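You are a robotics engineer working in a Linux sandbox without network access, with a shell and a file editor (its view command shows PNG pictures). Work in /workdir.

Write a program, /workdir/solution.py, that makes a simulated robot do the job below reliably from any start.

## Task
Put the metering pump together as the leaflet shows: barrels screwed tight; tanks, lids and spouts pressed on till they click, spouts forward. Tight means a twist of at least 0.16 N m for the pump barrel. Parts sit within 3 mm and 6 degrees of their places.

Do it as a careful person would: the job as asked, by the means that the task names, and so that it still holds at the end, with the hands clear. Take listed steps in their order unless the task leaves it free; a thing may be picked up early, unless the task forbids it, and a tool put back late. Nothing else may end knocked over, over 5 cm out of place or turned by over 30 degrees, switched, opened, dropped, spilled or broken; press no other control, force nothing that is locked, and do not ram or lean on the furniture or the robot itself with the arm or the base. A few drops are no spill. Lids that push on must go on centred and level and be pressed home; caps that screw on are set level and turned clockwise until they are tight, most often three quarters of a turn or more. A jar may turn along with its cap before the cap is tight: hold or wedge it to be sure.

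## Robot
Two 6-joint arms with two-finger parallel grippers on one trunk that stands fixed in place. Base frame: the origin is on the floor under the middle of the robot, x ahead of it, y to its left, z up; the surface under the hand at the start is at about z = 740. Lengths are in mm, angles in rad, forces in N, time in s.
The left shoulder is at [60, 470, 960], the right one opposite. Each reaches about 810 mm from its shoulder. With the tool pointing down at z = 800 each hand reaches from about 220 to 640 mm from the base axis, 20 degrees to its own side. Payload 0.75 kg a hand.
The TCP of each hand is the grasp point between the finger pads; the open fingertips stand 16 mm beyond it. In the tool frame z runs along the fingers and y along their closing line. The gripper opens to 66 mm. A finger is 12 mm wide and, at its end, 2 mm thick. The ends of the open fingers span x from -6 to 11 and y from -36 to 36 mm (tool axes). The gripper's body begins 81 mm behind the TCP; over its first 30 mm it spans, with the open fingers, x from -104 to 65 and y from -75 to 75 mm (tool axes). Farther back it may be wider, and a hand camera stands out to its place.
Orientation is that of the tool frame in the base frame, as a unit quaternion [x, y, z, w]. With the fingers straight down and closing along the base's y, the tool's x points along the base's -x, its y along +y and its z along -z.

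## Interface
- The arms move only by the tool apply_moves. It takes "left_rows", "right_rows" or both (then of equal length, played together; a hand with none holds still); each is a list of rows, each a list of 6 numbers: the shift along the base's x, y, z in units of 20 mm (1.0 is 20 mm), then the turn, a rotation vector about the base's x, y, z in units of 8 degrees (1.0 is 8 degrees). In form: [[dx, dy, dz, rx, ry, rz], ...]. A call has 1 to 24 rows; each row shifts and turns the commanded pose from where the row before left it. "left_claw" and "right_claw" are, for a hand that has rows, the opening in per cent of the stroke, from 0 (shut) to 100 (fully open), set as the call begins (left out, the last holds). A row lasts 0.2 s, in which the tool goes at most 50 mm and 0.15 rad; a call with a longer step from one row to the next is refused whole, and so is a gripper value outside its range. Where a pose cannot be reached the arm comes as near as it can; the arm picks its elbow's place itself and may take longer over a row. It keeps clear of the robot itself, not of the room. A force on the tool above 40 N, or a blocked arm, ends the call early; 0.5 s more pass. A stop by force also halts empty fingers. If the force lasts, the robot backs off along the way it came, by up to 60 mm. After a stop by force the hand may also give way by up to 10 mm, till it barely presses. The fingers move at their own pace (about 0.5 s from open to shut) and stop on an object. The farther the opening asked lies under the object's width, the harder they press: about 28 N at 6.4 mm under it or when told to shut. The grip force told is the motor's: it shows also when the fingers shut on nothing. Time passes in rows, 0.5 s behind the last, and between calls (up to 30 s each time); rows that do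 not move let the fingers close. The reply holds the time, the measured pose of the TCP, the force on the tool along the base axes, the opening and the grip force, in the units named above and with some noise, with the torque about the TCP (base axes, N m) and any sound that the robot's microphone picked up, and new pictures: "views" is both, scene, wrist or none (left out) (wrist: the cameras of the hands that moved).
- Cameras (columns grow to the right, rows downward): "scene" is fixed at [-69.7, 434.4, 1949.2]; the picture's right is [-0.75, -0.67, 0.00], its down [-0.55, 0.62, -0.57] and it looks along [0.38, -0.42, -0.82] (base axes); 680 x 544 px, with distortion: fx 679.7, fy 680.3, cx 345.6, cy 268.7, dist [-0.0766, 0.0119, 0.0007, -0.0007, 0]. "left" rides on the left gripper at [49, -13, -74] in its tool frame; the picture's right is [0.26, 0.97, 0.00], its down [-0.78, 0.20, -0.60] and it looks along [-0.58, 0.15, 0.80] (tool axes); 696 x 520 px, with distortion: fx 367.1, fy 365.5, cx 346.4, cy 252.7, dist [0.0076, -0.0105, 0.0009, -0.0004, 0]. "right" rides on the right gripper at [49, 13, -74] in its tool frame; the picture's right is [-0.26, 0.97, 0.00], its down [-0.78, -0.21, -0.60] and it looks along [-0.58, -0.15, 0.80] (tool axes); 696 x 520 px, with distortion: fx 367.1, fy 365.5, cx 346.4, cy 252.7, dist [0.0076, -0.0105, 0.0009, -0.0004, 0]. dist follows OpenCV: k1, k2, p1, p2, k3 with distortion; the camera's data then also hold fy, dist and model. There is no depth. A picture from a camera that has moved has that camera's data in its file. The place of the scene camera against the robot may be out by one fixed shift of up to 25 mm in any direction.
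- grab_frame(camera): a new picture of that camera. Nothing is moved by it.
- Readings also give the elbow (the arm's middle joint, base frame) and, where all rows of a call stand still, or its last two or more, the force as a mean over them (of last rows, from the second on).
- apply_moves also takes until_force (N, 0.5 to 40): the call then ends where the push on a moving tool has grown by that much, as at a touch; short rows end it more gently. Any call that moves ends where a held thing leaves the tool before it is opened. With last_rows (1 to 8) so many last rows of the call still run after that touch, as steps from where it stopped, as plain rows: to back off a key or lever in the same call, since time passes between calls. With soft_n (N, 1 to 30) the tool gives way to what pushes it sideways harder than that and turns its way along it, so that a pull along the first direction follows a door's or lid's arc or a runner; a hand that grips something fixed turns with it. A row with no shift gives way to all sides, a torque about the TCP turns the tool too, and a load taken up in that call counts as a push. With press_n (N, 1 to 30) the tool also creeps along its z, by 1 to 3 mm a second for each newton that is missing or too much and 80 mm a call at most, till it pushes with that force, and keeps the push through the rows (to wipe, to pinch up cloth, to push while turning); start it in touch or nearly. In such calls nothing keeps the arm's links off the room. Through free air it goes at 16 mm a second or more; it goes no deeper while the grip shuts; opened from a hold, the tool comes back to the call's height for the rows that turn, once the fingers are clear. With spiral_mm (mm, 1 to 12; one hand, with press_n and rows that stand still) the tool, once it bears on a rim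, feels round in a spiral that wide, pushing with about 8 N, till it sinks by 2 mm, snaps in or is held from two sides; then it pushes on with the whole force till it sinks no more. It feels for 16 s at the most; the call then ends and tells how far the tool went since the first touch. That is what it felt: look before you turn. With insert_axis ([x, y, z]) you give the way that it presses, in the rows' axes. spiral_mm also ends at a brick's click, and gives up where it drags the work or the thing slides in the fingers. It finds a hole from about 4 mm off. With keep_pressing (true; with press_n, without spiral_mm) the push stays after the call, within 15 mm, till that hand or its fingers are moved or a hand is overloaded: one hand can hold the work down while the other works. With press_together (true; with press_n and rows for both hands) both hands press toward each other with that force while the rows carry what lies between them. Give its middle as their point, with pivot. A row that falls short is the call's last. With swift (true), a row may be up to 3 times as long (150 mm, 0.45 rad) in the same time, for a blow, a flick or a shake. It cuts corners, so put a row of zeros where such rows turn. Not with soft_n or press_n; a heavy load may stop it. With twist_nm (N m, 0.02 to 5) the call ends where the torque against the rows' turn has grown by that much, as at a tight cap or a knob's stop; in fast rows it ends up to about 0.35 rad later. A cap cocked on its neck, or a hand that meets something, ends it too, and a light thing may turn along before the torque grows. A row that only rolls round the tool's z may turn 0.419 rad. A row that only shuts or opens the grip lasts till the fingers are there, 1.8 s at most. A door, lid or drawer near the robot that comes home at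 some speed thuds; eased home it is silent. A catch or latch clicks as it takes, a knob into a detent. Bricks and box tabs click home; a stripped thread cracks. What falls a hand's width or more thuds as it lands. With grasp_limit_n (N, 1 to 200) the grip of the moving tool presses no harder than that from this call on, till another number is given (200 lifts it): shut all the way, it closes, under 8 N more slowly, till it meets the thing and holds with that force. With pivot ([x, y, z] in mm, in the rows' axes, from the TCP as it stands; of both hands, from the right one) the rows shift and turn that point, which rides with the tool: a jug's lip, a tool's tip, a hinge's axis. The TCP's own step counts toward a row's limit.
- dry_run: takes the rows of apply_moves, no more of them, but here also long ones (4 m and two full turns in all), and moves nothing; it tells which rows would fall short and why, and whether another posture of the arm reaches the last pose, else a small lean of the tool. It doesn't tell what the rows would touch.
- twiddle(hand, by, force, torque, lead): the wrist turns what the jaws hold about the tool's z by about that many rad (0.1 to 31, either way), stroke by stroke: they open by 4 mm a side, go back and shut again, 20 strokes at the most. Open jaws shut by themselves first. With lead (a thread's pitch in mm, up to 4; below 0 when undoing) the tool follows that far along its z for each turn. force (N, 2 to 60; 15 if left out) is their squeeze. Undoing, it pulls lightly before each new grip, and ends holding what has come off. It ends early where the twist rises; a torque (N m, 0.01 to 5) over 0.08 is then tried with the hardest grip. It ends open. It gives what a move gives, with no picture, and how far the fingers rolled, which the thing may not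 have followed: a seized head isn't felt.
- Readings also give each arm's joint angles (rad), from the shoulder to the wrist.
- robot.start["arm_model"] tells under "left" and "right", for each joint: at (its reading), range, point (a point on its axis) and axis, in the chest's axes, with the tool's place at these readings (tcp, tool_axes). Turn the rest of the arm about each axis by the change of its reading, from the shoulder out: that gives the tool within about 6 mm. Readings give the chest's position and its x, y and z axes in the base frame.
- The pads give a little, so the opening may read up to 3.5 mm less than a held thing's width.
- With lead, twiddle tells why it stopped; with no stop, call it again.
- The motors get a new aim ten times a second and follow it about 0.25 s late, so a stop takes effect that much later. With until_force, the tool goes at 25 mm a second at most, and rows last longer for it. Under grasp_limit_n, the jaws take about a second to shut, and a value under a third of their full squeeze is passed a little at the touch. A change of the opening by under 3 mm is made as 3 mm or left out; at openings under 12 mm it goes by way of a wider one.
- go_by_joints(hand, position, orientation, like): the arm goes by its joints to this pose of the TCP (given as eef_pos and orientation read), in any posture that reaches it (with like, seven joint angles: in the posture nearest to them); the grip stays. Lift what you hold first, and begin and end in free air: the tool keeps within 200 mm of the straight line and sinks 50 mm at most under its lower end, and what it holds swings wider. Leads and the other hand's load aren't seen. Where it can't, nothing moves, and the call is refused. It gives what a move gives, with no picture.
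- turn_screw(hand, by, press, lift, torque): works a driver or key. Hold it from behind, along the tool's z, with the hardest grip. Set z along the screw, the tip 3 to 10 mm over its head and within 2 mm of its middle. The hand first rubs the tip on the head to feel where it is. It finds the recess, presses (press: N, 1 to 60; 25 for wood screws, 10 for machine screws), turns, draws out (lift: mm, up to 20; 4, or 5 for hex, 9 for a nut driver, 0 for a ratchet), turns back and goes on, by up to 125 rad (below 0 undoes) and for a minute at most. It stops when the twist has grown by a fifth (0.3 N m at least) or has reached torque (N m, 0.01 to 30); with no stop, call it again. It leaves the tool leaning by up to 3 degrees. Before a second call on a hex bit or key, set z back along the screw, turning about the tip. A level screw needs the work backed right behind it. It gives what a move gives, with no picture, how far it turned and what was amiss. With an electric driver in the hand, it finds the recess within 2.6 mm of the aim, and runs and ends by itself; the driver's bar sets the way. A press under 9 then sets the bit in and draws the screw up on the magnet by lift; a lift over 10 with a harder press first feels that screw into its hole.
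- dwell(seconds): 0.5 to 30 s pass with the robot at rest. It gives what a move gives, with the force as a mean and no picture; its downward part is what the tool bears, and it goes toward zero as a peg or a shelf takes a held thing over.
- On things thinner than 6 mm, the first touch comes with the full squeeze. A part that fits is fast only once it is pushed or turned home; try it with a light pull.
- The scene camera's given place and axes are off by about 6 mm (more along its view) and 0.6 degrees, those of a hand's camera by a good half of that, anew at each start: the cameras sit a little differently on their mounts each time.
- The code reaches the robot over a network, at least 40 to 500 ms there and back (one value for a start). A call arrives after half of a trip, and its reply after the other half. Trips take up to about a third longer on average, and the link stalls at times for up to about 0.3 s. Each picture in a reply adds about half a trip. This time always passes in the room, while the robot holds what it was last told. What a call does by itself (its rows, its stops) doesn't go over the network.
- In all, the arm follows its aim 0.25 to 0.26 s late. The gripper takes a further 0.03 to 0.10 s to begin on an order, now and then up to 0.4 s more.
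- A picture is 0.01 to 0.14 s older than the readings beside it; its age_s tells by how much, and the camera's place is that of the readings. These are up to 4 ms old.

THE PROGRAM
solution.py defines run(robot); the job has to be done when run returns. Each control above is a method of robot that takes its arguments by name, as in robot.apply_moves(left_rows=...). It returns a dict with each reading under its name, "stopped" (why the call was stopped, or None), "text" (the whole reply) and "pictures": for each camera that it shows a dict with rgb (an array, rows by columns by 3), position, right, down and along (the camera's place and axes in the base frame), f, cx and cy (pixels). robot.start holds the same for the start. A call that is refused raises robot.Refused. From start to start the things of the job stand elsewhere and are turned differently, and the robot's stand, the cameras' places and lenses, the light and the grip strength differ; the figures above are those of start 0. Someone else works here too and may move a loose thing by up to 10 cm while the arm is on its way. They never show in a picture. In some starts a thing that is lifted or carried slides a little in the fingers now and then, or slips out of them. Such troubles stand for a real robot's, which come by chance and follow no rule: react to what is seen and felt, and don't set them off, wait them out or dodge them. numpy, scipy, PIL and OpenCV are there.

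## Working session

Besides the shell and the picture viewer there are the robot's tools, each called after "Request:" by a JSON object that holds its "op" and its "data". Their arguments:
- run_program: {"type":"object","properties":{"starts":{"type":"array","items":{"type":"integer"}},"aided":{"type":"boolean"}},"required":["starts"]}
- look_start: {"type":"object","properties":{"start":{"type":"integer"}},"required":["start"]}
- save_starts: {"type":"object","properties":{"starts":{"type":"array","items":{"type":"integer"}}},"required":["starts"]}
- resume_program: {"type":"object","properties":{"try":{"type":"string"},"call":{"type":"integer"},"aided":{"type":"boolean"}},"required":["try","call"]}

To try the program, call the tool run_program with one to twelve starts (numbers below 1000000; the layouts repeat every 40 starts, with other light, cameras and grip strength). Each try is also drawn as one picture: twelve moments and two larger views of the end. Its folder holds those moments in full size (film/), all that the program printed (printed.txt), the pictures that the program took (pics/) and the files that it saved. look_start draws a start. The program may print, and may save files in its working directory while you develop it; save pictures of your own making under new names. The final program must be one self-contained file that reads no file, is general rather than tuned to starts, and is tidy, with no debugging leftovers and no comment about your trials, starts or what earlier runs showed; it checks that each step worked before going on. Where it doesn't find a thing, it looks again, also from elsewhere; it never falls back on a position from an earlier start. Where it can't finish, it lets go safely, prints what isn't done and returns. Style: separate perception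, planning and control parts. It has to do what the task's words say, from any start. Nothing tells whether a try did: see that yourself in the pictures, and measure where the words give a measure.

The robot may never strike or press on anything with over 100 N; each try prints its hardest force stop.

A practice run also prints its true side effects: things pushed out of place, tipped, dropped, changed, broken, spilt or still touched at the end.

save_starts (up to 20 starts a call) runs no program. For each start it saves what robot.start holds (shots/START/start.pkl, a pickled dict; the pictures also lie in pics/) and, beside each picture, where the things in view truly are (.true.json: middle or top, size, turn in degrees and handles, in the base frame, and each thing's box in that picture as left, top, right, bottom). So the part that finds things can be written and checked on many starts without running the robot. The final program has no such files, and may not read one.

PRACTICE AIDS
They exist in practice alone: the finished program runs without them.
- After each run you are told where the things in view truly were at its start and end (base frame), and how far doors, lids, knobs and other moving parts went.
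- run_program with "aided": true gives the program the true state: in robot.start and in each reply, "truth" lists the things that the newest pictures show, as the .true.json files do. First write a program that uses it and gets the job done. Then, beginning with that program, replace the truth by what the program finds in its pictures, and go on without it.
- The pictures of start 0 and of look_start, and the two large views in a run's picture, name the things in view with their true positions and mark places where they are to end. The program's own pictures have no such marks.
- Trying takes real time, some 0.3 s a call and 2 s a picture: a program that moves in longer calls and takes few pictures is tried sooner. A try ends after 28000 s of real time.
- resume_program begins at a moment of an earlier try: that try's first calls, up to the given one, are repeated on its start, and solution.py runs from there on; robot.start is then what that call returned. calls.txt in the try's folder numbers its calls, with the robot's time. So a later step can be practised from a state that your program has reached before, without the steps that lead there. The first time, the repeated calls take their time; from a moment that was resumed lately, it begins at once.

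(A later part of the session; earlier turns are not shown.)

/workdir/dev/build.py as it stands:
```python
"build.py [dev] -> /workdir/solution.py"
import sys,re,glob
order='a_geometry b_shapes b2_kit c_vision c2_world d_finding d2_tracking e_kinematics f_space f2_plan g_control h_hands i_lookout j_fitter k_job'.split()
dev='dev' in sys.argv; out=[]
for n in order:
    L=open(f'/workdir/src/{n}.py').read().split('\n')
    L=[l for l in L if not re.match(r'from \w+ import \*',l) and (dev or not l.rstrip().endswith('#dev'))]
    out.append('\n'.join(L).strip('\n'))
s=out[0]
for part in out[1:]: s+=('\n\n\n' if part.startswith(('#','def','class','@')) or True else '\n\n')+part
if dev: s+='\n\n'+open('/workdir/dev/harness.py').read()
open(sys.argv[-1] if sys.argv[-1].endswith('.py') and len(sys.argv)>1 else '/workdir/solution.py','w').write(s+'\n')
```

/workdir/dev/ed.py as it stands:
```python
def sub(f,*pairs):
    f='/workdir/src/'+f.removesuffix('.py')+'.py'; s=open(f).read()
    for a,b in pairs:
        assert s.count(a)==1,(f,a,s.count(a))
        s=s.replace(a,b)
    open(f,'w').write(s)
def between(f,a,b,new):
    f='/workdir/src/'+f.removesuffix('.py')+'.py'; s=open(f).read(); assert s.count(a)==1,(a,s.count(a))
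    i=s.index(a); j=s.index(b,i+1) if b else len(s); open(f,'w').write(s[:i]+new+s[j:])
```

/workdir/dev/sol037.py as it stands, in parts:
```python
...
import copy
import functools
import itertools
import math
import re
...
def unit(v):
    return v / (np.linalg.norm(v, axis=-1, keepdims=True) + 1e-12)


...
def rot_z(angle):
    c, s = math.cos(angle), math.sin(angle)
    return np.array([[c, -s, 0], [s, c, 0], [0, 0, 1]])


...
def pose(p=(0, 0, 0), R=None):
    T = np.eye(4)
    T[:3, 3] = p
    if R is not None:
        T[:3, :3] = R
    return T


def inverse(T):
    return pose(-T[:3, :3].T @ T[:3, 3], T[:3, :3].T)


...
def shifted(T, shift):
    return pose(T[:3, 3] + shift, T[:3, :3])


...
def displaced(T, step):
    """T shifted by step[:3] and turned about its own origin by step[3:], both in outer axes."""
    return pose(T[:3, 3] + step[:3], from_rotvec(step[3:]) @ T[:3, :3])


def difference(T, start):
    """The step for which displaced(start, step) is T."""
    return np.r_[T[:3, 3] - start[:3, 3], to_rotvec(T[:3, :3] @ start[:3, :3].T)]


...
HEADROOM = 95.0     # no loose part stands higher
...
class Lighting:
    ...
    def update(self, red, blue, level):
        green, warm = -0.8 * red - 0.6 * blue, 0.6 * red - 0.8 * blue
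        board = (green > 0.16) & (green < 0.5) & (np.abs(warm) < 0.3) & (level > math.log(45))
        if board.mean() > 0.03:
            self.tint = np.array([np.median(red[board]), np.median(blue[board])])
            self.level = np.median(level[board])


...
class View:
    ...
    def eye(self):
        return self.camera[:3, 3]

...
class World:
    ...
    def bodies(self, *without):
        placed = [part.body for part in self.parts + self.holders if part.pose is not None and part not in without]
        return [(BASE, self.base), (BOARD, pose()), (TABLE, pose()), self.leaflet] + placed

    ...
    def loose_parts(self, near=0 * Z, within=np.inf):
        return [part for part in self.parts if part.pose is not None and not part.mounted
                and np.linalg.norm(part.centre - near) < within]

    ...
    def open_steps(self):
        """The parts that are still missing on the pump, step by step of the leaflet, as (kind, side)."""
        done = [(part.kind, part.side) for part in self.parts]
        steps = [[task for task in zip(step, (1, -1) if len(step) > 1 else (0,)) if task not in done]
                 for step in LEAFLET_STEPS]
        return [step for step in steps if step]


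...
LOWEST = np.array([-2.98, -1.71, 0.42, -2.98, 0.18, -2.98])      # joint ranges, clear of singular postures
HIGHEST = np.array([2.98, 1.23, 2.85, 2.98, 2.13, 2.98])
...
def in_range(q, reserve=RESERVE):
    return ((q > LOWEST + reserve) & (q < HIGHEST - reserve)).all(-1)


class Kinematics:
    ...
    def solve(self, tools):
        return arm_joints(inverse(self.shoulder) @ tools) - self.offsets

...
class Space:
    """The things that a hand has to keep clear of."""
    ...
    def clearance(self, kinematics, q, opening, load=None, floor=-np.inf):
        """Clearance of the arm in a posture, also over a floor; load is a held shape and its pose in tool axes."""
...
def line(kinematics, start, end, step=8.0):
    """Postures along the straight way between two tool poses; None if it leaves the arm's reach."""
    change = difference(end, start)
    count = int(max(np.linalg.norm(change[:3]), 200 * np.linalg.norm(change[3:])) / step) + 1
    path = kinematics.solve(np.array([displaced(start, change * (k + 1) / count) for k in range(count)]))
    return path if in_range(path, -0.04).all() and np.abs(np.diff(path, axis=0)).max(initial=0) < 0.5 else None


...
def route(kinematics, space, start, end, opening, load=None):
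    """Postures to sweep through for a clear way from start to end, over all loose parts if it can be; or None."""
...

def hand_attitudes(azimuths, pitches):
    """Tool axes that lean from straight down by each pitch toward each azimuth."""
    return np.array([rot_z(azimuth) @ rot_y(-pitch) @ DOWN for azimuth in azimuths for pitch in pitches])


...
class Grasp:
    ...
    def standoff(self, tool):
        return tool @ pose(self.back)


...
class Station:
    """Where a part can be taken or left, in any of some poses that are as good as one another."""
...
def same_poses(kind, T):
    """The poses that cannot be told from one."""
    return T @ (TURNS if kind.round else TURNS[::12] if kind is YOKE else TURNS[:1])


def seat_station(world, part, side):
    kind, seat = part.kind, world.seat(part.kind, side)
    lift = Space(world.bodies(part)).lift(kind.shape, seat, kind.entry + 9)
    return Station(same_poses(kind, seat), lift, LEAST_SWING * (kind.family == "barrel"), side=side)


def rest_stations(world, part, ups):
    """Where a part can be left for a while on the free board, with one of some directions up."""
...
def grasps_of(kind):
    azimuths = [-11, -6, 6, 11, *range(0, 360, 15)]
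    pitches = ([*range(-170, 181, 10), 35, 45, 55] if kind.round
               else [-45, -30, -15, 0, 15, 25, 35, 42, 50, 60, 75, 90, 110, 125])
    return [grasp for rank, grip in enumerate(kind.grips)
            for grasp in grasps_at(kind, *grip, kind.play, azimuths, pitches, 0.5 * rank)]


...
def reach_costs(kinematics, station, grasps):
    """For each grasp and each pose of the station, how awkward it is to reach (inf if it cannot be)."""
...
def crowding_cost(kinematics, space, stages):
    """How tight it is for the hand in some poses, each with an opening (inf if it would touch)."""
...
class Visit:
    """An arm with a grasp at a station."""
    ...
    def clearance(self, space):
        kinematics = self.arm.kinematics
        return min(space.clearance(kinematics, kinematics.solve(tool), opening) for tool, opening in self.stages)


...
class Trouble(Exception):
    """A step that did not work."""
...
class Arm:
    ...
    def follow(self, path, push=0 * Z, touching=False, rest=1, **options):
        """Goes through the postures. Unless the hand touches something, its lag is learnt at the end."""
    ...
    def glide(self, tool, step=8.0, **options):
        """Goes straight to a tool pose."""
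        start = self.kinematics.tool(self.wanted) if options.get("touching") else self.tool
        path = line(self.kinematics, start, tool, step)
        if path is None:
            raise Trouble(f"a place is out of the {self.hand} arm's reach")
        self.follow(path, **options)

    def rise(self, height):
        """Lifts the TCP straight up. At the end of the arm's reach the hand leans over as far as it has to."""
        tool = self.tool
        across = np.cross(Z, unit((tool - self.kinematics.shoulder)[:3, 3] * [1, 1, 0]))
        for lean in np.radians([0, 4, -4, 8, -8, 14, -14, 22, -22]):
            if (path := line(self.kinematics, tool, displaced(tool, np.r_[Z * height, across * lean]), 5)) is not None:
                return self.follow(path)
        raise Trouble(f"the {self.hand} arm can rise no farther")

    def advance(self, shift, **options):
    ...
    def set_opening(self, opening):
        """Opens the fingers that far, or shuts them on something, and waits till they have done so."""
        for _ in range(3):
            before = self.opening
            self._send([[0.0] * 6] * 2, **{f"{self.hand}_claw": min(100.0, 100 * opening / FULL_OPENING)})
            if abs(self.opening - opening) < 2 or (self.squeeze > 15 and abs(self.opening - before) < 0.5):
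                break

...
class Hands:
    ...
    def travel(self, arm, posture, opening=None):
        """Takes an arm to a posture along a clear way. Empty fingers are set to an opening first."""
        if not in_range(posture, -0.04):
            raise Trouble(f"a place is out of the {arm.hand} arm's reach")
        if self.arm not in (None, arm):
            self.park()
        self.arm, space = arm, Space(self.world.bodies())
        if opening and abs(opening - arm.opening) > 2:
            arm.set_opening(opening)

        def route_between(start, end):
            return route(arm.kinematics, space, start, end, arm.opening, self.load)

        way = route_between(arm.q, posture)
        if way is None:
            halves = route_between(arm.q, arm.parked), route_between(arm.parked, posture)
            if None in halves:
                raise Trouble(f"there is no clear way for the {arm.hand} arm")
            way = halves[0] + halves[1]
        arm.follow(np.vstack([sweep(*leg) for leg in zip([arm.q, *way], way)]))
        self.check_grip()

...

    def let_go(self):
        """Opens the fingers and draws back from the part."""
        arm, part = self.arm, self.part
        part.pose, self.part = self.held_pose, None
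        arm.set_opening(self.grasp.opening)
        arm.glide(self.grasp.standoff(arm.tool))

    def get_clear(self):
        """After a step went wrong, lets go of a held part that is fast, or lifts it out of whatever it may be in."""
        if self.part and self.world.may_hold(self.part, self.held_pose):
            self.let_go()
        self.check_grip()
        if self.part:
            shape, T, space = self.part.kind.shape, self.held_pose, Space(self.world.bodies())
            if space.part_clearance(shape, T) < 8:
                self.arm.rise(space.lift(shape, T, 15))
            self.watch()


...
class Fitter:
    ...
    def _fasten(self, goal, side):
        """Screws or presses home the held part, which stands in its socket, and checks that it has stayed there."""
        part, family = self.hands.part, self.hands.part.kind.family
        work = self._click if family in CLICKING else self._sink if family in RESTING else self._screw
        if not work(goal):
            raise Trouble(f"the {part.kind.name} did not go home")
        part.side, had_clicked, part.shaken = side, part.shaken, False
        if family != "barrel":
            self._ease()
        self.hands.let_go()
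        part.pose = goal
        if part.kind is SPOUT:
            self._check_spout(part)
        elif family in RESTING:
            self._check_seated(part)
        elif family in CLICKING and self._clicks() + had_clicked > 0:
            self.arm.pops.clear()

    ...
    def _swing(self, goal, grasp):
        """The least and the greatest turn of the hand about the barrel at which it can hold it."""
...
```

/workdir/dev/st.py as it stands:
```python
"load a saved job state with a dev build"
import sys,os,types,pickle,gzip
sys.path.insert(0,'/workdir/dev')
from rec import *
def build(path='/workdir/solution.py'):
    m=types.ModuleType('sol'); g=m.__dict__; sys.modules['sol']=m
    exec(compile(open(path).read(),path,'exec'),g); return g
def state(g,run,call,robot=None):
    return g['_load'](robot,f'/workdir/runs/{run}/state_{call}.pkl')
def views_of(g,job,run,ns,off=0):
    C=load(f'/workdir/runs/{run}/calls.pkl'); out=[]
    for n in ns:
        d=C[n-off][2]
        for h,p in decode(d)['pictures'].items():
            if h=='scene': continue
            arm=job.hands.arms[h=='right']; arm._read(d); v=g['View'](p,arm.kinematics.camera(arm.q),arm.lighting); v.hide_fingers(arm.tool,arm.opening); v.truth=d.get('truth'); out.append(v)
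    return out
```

View /workdir/runs/037_start146/film.png

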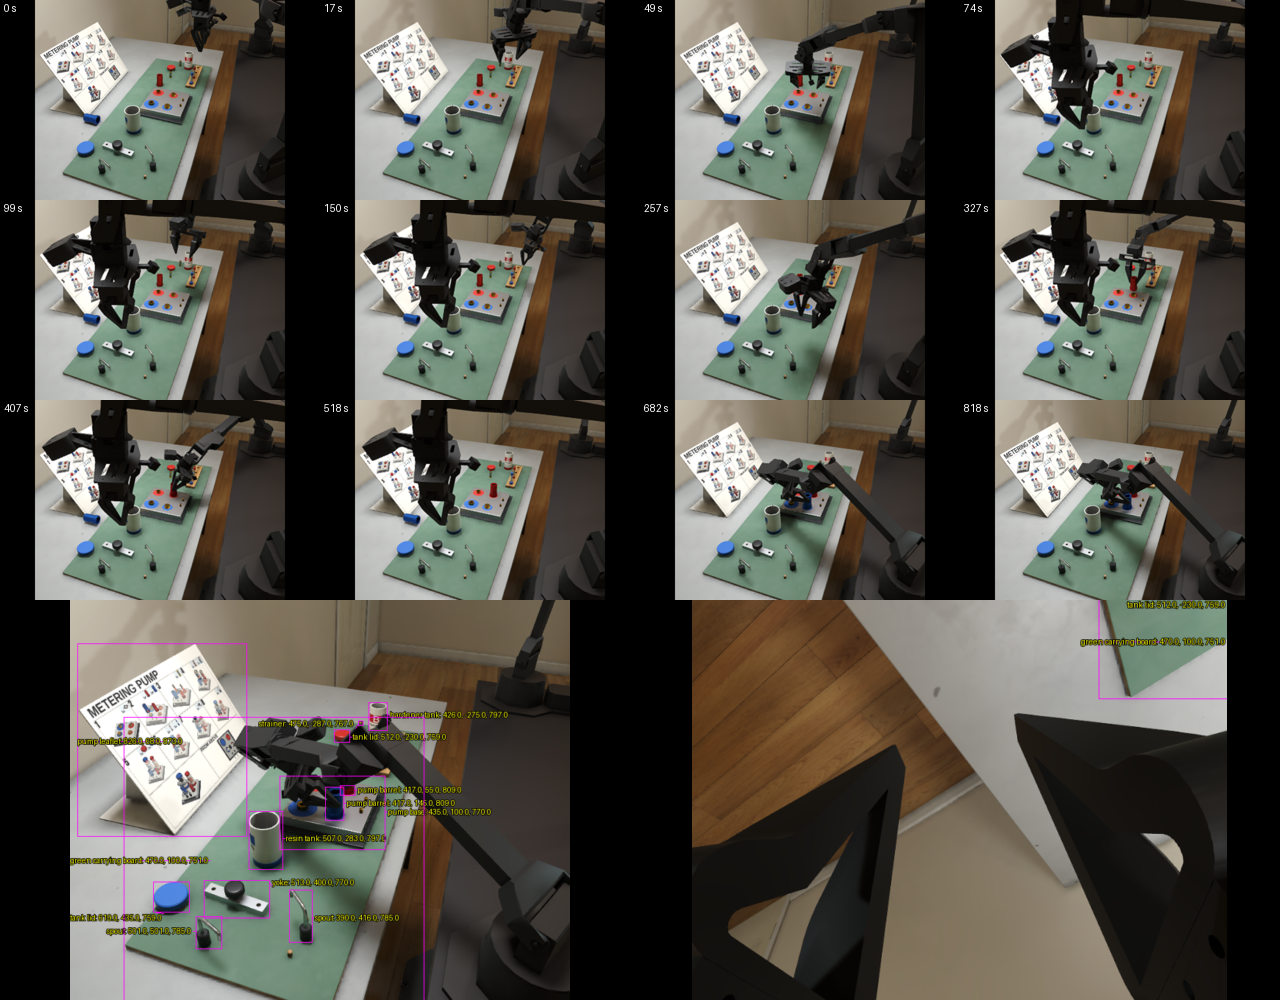

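```bash
cd /workdir; ls runs/037_start146 runs/037_start146/film; ls runs/037_start146/pics | tail -12; tail -45 runs/037_start146/calls.txt | cut -c1-260
```

```text
runs/037_start146:
calls.txt
film
film.png
pics
printed.txt
solution.py

runs/037_start146/film:
00_0s.png
01_17s.png
02_49s.png
03_74s.png
04_99s.png
05_150s.png
06_257s.png
07_327s.png
08_407s.png
09_518s.png
10_682s.png
11_818s.png
300_left.json
300_left.png
306_left.json
306_left.png
308_left.json
308_left.png
312_left.json
312_left.png
315_left.json
315_left.png
430_left.json
430_left.png
342 747.0 s apply_moves
343 748.4 s apply_moves
344 750.2 s apply_moves
345 751.8 s apply_moves
346 756.8 s apply_moves
347 758.1 s apply_moves
348 759.3 s apply_moves
349 760.2 s apply_moves
350 761.8 s apply_moves
351 763.1 s apply_moves
352 764.5 s apply_moves
353 766.3 s apply_moves
354 767.9 s apply_moves
355 772.9 s apply_moves
356 774.2 s apply_moves
357 775.4 s apply_moves
358 776.3 s apply_moves
359 777.9 s apply_moves
360 779.2 s apply_moves
361 780.6 s apply_moves
362 782.4 s apply_moves
363 784.4 s apply_moves
364 789.8 s apply_moves
365 791.1 s apply_moves
366 792.3 s apply_moves
367 793.2 s apply_moves
368 794.9 s apply_moves
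369 796.3 s apply_moves
370 797.6 s apply_moves
371 798.8 s apply_moves
372 800.5 s apply_moves
373 802.2 s apply_moves
374 803.1 s apply_moves
375 804.5 s apply_moves
376 806.1 s apply_moves
377 807.3 s apply_moves
378 809.5 s apply_moves
379 810.6 s apply_moves
380 811.5 s apply_moves
381 813.0 s apply_moves
382 814.2 s apply_moves
383 815.3 s apply_moves
384 816.5 s apply_moves
385 817.2 s apply_moves
386 818.2 s apply_moves
```

```bash
cd /workdir; cat > /tmp/e2.py <<'EOF'
import sys; sys.path.insert(0,'/workdir/dev')
from ed import *
sub('a_geometry',('import functools\n','import functools\nimport heapq\n'))
sub('f_space',('''def hand_attitudes(azimuths, pitches):''',
'''def escape(kinematics, space, start, opening, load=None):
    """Postures by which the hand winds its way out of a tight place and up over all loose parts; or None.

    The search goes by small steps: shifts, turns about the vertical and turns about the fingers' closing line.
    """
    tool, floor = kinematics.tool(start), min(space.clearance(kinematics, start, opening, load) - 2, 12)
    closing = unit(tool[:3, 1] * [1, 1, 0])
    shifts = [np.r_[8 * way, 0 * Z] for way in (Z, closing, np.cross(Z, closing))]
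    steps = np.array(shifts + [np.r_[0 * Z, 0.08 * axis] for axis in (Z, closing)])
    queue, seen = [(0.0, (0,) * len(steps), [start])], set()
    while queue and len(seen) < 4000:
        _, node, way = heapq.heappop(queue)
        if space.clearance(kinematics, way[-1], opening, load, HEADROOM) > 22 and in_range(way[-1]):
            return way[1:]
        for near in map(tuple, node + np.vstack([np.eye(len(steps), dtype=int) * sign for sign in (1, -1)])):
            if near in seen:
                continue
            seen.add(near)
            shift, spin, lean = near[:3] @ steps[:3], near[3] * steps[3], near[4] * steps[4]
            q = kinematics.solve(displaced(displaced(tool, lean), spin + shift))
            if in_range(q, -0.03) and np.abs(q - way[-1]).max() < 0.3 \\
                    and (gap := space.clearance(kinematics, q, opening, load)) > floor:
                strain = np.maximum(np.maximum(LOWEST - q, q - HIGHEST) + 0.2, 0).sum()
                heapq.heappush(queue, (2 * len(way) + 100 * strain - shift[2] - min(gap, 25), near, way + [q]))
    return None


def hand_attitudes(azimuths, pitches):'''))
EOF
python /tmp/e2.py; python dev/build.py dev /tmp/dev.py; cat > dev/t_esc.py <<'EOF'
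import sys,glob,time; sys.path.insert(0,'/workdir/dev')
from st import *
g=build('/tmp/dev.py'); globals().update({k:v for k,v in g.items() if not k.startswith('__')})
np.set_printoptions(precision=2,suppress=True,linewidth=200)
run=sys.argv[1]; d='/workdir/runs/'+run
ns=sorted(int(x.split('_')[-1][:-4]) for x in glob.glob(d+'/state_*'))
tot=bad=solved=0
job=state(g,run,ns[2]); h=job.hands; w=job.world; f=job.fitter
(kind,side),=w.open_steps()[0]; part=[p for p in w.parts if p.kind is kind][0]; part.pose=None
st=seat_station(w,part,side); space=Space(w.bodies())
for arm in h.arms:
    G=grasps_of(kind); C=reach_costs(arm.kinematics,st,G); h.arm=arm
    for gi,pi in zip(*np.nonzero(np.isfinite(C))):
        v=Visit(arm,G[gi],st,st.poses[pi])
        if pi%2 or abs(math.atan2(-v.grasp.tool[2,0],-v.grasp.tool[2,2]))<0.7 or not np.isfinite(crowding_cost(arm.kinematics,space,v.stages)): continue
        part.pose=None; low,high=f._swing(v.pose,v.grasp); part.pose=v.pose; sp=Space(w.bodies())
        for turn in (low,):
            tool=v.pose@pose(R=rot_z(turn))@v.grasp.tool; q=arm.kinematics.solve(tool); tot+=1
            if line(arm.kinematics,tool,v.grasp.standoff(tool)) is not None: continue
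            if route(arm.kinematics,sp,q,arm.parked,v.grasp.opening): print('  route ok'); continue
            bad+=1; t=time.time(); way=escape(arm.kinematics,sp,q,v.grasp.opening)
            ok=way and route(arm.kinematics,sp,way[-1],arm.parked,v.grasp.opening); solved+=bool(ok)
            print(arm.hand,round(math.degrees(math.atan2(-v.grasp.tool[2,0],-v.grasp.tool[2,2]))),round(turn,2),q,way and len(way),bool(ok),round(time.time()-t,1),way and difference(arm.kinematics.tool(way[-1]),tool)*[1,1,1,57,57,57],flush=True)
print(run,tot,bad,solved)
EOF
for r in 036_start126 036_start129 036_start137 036_start132; do timeout 500 python dev/t_esc.py $r > /tmp/esc_$r.txt 2>&1 & done; wait; tail -n 25 /tmp/esc_*.txt
```

```text
==> /tmp/esc_036_start126.txt <==
Traceback (most recent call last):
  File "/workdir/dev/t_esc.py", line 9, in <module>
    (kind,side),=w.open_steps()[0]; part=[p for p in w.parts if p.kind is kind][0]; part.pose=None
    ^^^^^^^^^^^^
ValueError: too many values to unpack (expected 1)

==> /tmp/esc_036_start129.txt <==
right -50 -0.79 [ 0.98  1.2   0.57 -0.9   1.55 -1.27] 10 True 0.3 [-0.    0.   72.    0.   -0.    4.56]
  route ok
036_start129 15 1 1

==> /tmp/esc_036_start132.txt <==
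  route ok
  route ok
  route ok
  route ok
  route ok
  route ok
  route ok
  route ok
left 45 -0.79 [-0.58  1.19  0.53 -0.67  1.93  2.24] 8 True 0.1 [-0.   -0.   56.    1.19 -4.4  -0.  ]
  route ok
  route ok
  route ok
  route ok
  route ok
  route ok
  route ok
  route ok
  route ok
  route ok
  route ok
  route ok
  route ok
036_start132 37 1 1

==> /tmp/esc_036_start137.txt <==
036_start137 30 0 0
```

```bash
cd /workdir; cat > /tmp/e3.py <<'EOF'
import sys; sys.path.insert(0,'/workdir/dev')
from ed import *
sub('h_hands',
('''        if way is None:
            halves = route_between''','''        if way is None:
            if route_between(arm.q, arm.parked) is None \\
                    and (out := escape(arm.kinematics, space, arm.q, arm.opening, self.load)):
                arm.follow(out)
            halves = route_between'''),
('''    def let_go(self):
        """Opens the fingers and draws back from the part."""
        arm, part = self.arm, self.part
        part.pose, self.part = self.held_pose, None
        arm.set_opening(self.grasp.opening)
        arm.glide(self.grasp.standoff(arm.tool))
''','''    def let_go(self, T):
        """Opens the fingers on the part, which is in a pose, and draws straight back if the arm can."""
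        arm = self.arm
        self.part.pose, self.part = T, None
        arm.set_opening(self.grasp.opening)
        if (path := line(arm.kinematics, arm.tool, self.grasp.standoff(arm.tool))) is not None:
            arm.follow(path)
'''),
('''            self.let_go()
''','''            self.let_go(self.held_pose)
'''))
sub('j_fitter',
('''        self.hands.let_go()
        part.pose = goal
''','''        self.hands.let_go(goal)
'''),
('''        hands.let_go()
''','''        hands.let_go(hands.held_pose)
'''))
sub('g_control',
('''        """Lifts the TCP straight up. At the end of the arm's reach the hand leans over as far as it has to."""''',
'''        """Lifts the TCP straight up, if the arm can. At the end of its reach the hand leans over for that."""'''),
('''                return self.follow(path)
        raise Trouble(f"the {self.hand} arm can rise no farther")
''','''                self.follow(path)
                break
'''))
EOF
python /tmp/e3.py; python dev/build.py dev /tmp/dev.py; cat > dev/t_esc2.py <<'EOF'
"fuzz: random (perturbed) visits at all stages; can the arm get away?"
import sys,glob,time; sys.path.insert(0,'/workdir/dev')
from st import *
g=build('/tmp/dev.py'); globals().update({k:v for k,v in g.items() if not k.startswith('__')})
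np.set_printoptions(precision=2,suppress=True,linewidth=200)
run=sys.argv[1]; d='/workdir/runs/'+run; rng=np.random.default_rng(1)
ns=sorted(int(x.split('_')[-1][:-4]) for x in glob.glob(d+'/state_*'))
tot=bad=solved=0; t0=time.time()
for n in ns[:40]:
    job=state(g,run,n); h=job.hands; w=job.world; f=job.fitter
    if h.part or not w.open_steps() or time.time()-t0>450: continue
    kind,side=w.open_steps()[0][0]; parts=[p for p in w.loose_parts() if p.kind is kind]
    if not parts: continue
    part=parts[0]; at=part.pose; part.pose=None; space=Space(w.bodies())
    rests=rest_stations(w,part,[Z]+list(kind.ups[1:2]))
    stations=[seat_station(w,part,side)]*6+[Station(same_poses(kind,at),25)]*3+[rests[k] for k in rng.integers(len(rests),size=10)]
    for st in stations:
      for arm in h.arms:
        G=grasps_of(kind); C=reach_costs(arm.kinematics,st,G); h.arm=arm
        idx=np.argwhere(np.isfinite(C))
        if not len(idx): continue
        worst=idx[np.argsort(-C[idx[:,0],idx[:,1]])]
        for gi,pi in worst[rng.integers(max(1,len(worst)//4),size=3)]:
            v=Visit(arm,G[gi],st,st.poses[pi])
            if not np.isfinite(crowding_cost(arm.kinematics,space,v.stages)): continue
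            part.pose=v.pose; sp=Space(w.bodies()); part.pose=None
            for name,tool,opening,load,S in (('open',v.tool,v.grasp.opening,None,sp),('back',v.grasp.standoff(v.tool),v.grasp.opening,None,sp),('held',shifted(v.tool,Z*st.lift),v.grasp.width,(kind.shape,inverse(v.grasp.tool)),space)):
                q=arm.kinematics.solve(displaced(tool,rng.normal(size=6)*[1.5,1.5,1.5,.01,.01,.01])); tot+=1
                if not np.isfinite(q).all() or route(arm.kinematics,S,q,arm.parked,opening,load): continue
                bad+=1; t=time.time(); way=escape(arm.kinematics,S,q,opening,load)
                ok=way and route(arm.kinematics,S,way[-1],arm.parked,opening,load); solved+=bool(ok)
                print(kind.name,st.side,name,arm.hand,q,'gap',round(S.clearance(arm.kinematics,q,opening,load),1),way and len(way),bool(ok),round(time.time()-t,1),way and difference(arm.kinematics.tool(way[-1]),tool)*[1,1,1,57,57,57],flush=True)
print(run,tot,bad,solved)
EOF
for r in 036_start128 036_start129 036_start137 036_start132; do timeout 560 python dev/t_esc2.py $r > /tmp/esc_$r.txt 2>&1 & done; wait; for r in 128 129 137 132; do tail -n 1 /tmp/esc_036_start$r.txt;  grep -c True /tmp/esc_036_start$r.txt; grep False /tmp/esc_036_start$r.txt | head -12;  grep True /tmp/esc_036_start$r.txt | head -12; done
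```

```text
036_start128 693 2 2
2
strainer None open right [ 0.15  1.14  0.57 -0.09  1.41 -1.92] gap 5.9 15 True 0.5 [ -0.65  -1.27 102.8   -8.75  -4.52   0.17]
strainer None open right [ 0.15  1.14  0.57 -0.08  1.41 -2.19] gap 6.5 15 True 0.5 [ -7.43   6.56 102.1   -3.78  -2.74   0.51]
036_start129 750 2 2
2
strainer None open left [-0.86  1.22  0.44 -0.22  1.47 -1.61] gap 6.5 17 True 0.5 [ -5.89   4.08 101.98  -2.05   3.62   8.65]
red lid None open right [0.16 0.73 1.59 0.1  0.28 2.92] gap 3.1 16 True 0.4 [  0.78   1.09 119.57  -0.82  -0.58   4.45]
036_start137 714 3 3
3
blue barrel None open right [ 1.21  1.12  0.64 -0.37  1.47 -1.4 ] gap 4.7 12 True 0.4 [ 2.57  1.17 87.54 -0.37 -0.5   4.83]
red lid None open right [ 1.12  0.88  1.38 -1.28  0.25 -2.06] gap 5.0 18 True 0.7 [  9.17  11.56 112.32   0.48  -0.14   0.44]
blue piston 1 open right [ 1.07  0.92  0.88 -0.49  1.87  2.31] gap 6.2 8 True 0.4 [ 0.03 -1.69 64.93 -0.19  1.07  0.67]
036_start132 786 1 1
1
resin tank 1 open left [-0.76  0.95  0.74  0.12  1.51 -1.81] gap 4.4 8 True 0.3 [-0.53 -0.62 61.55  0.93  0.08 -0.83]
```

```bash
cd /workdir; ls dev/*.txt; python dev/build.py dev; python -c "import solution"
```

```text
dev/resume.txt
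```

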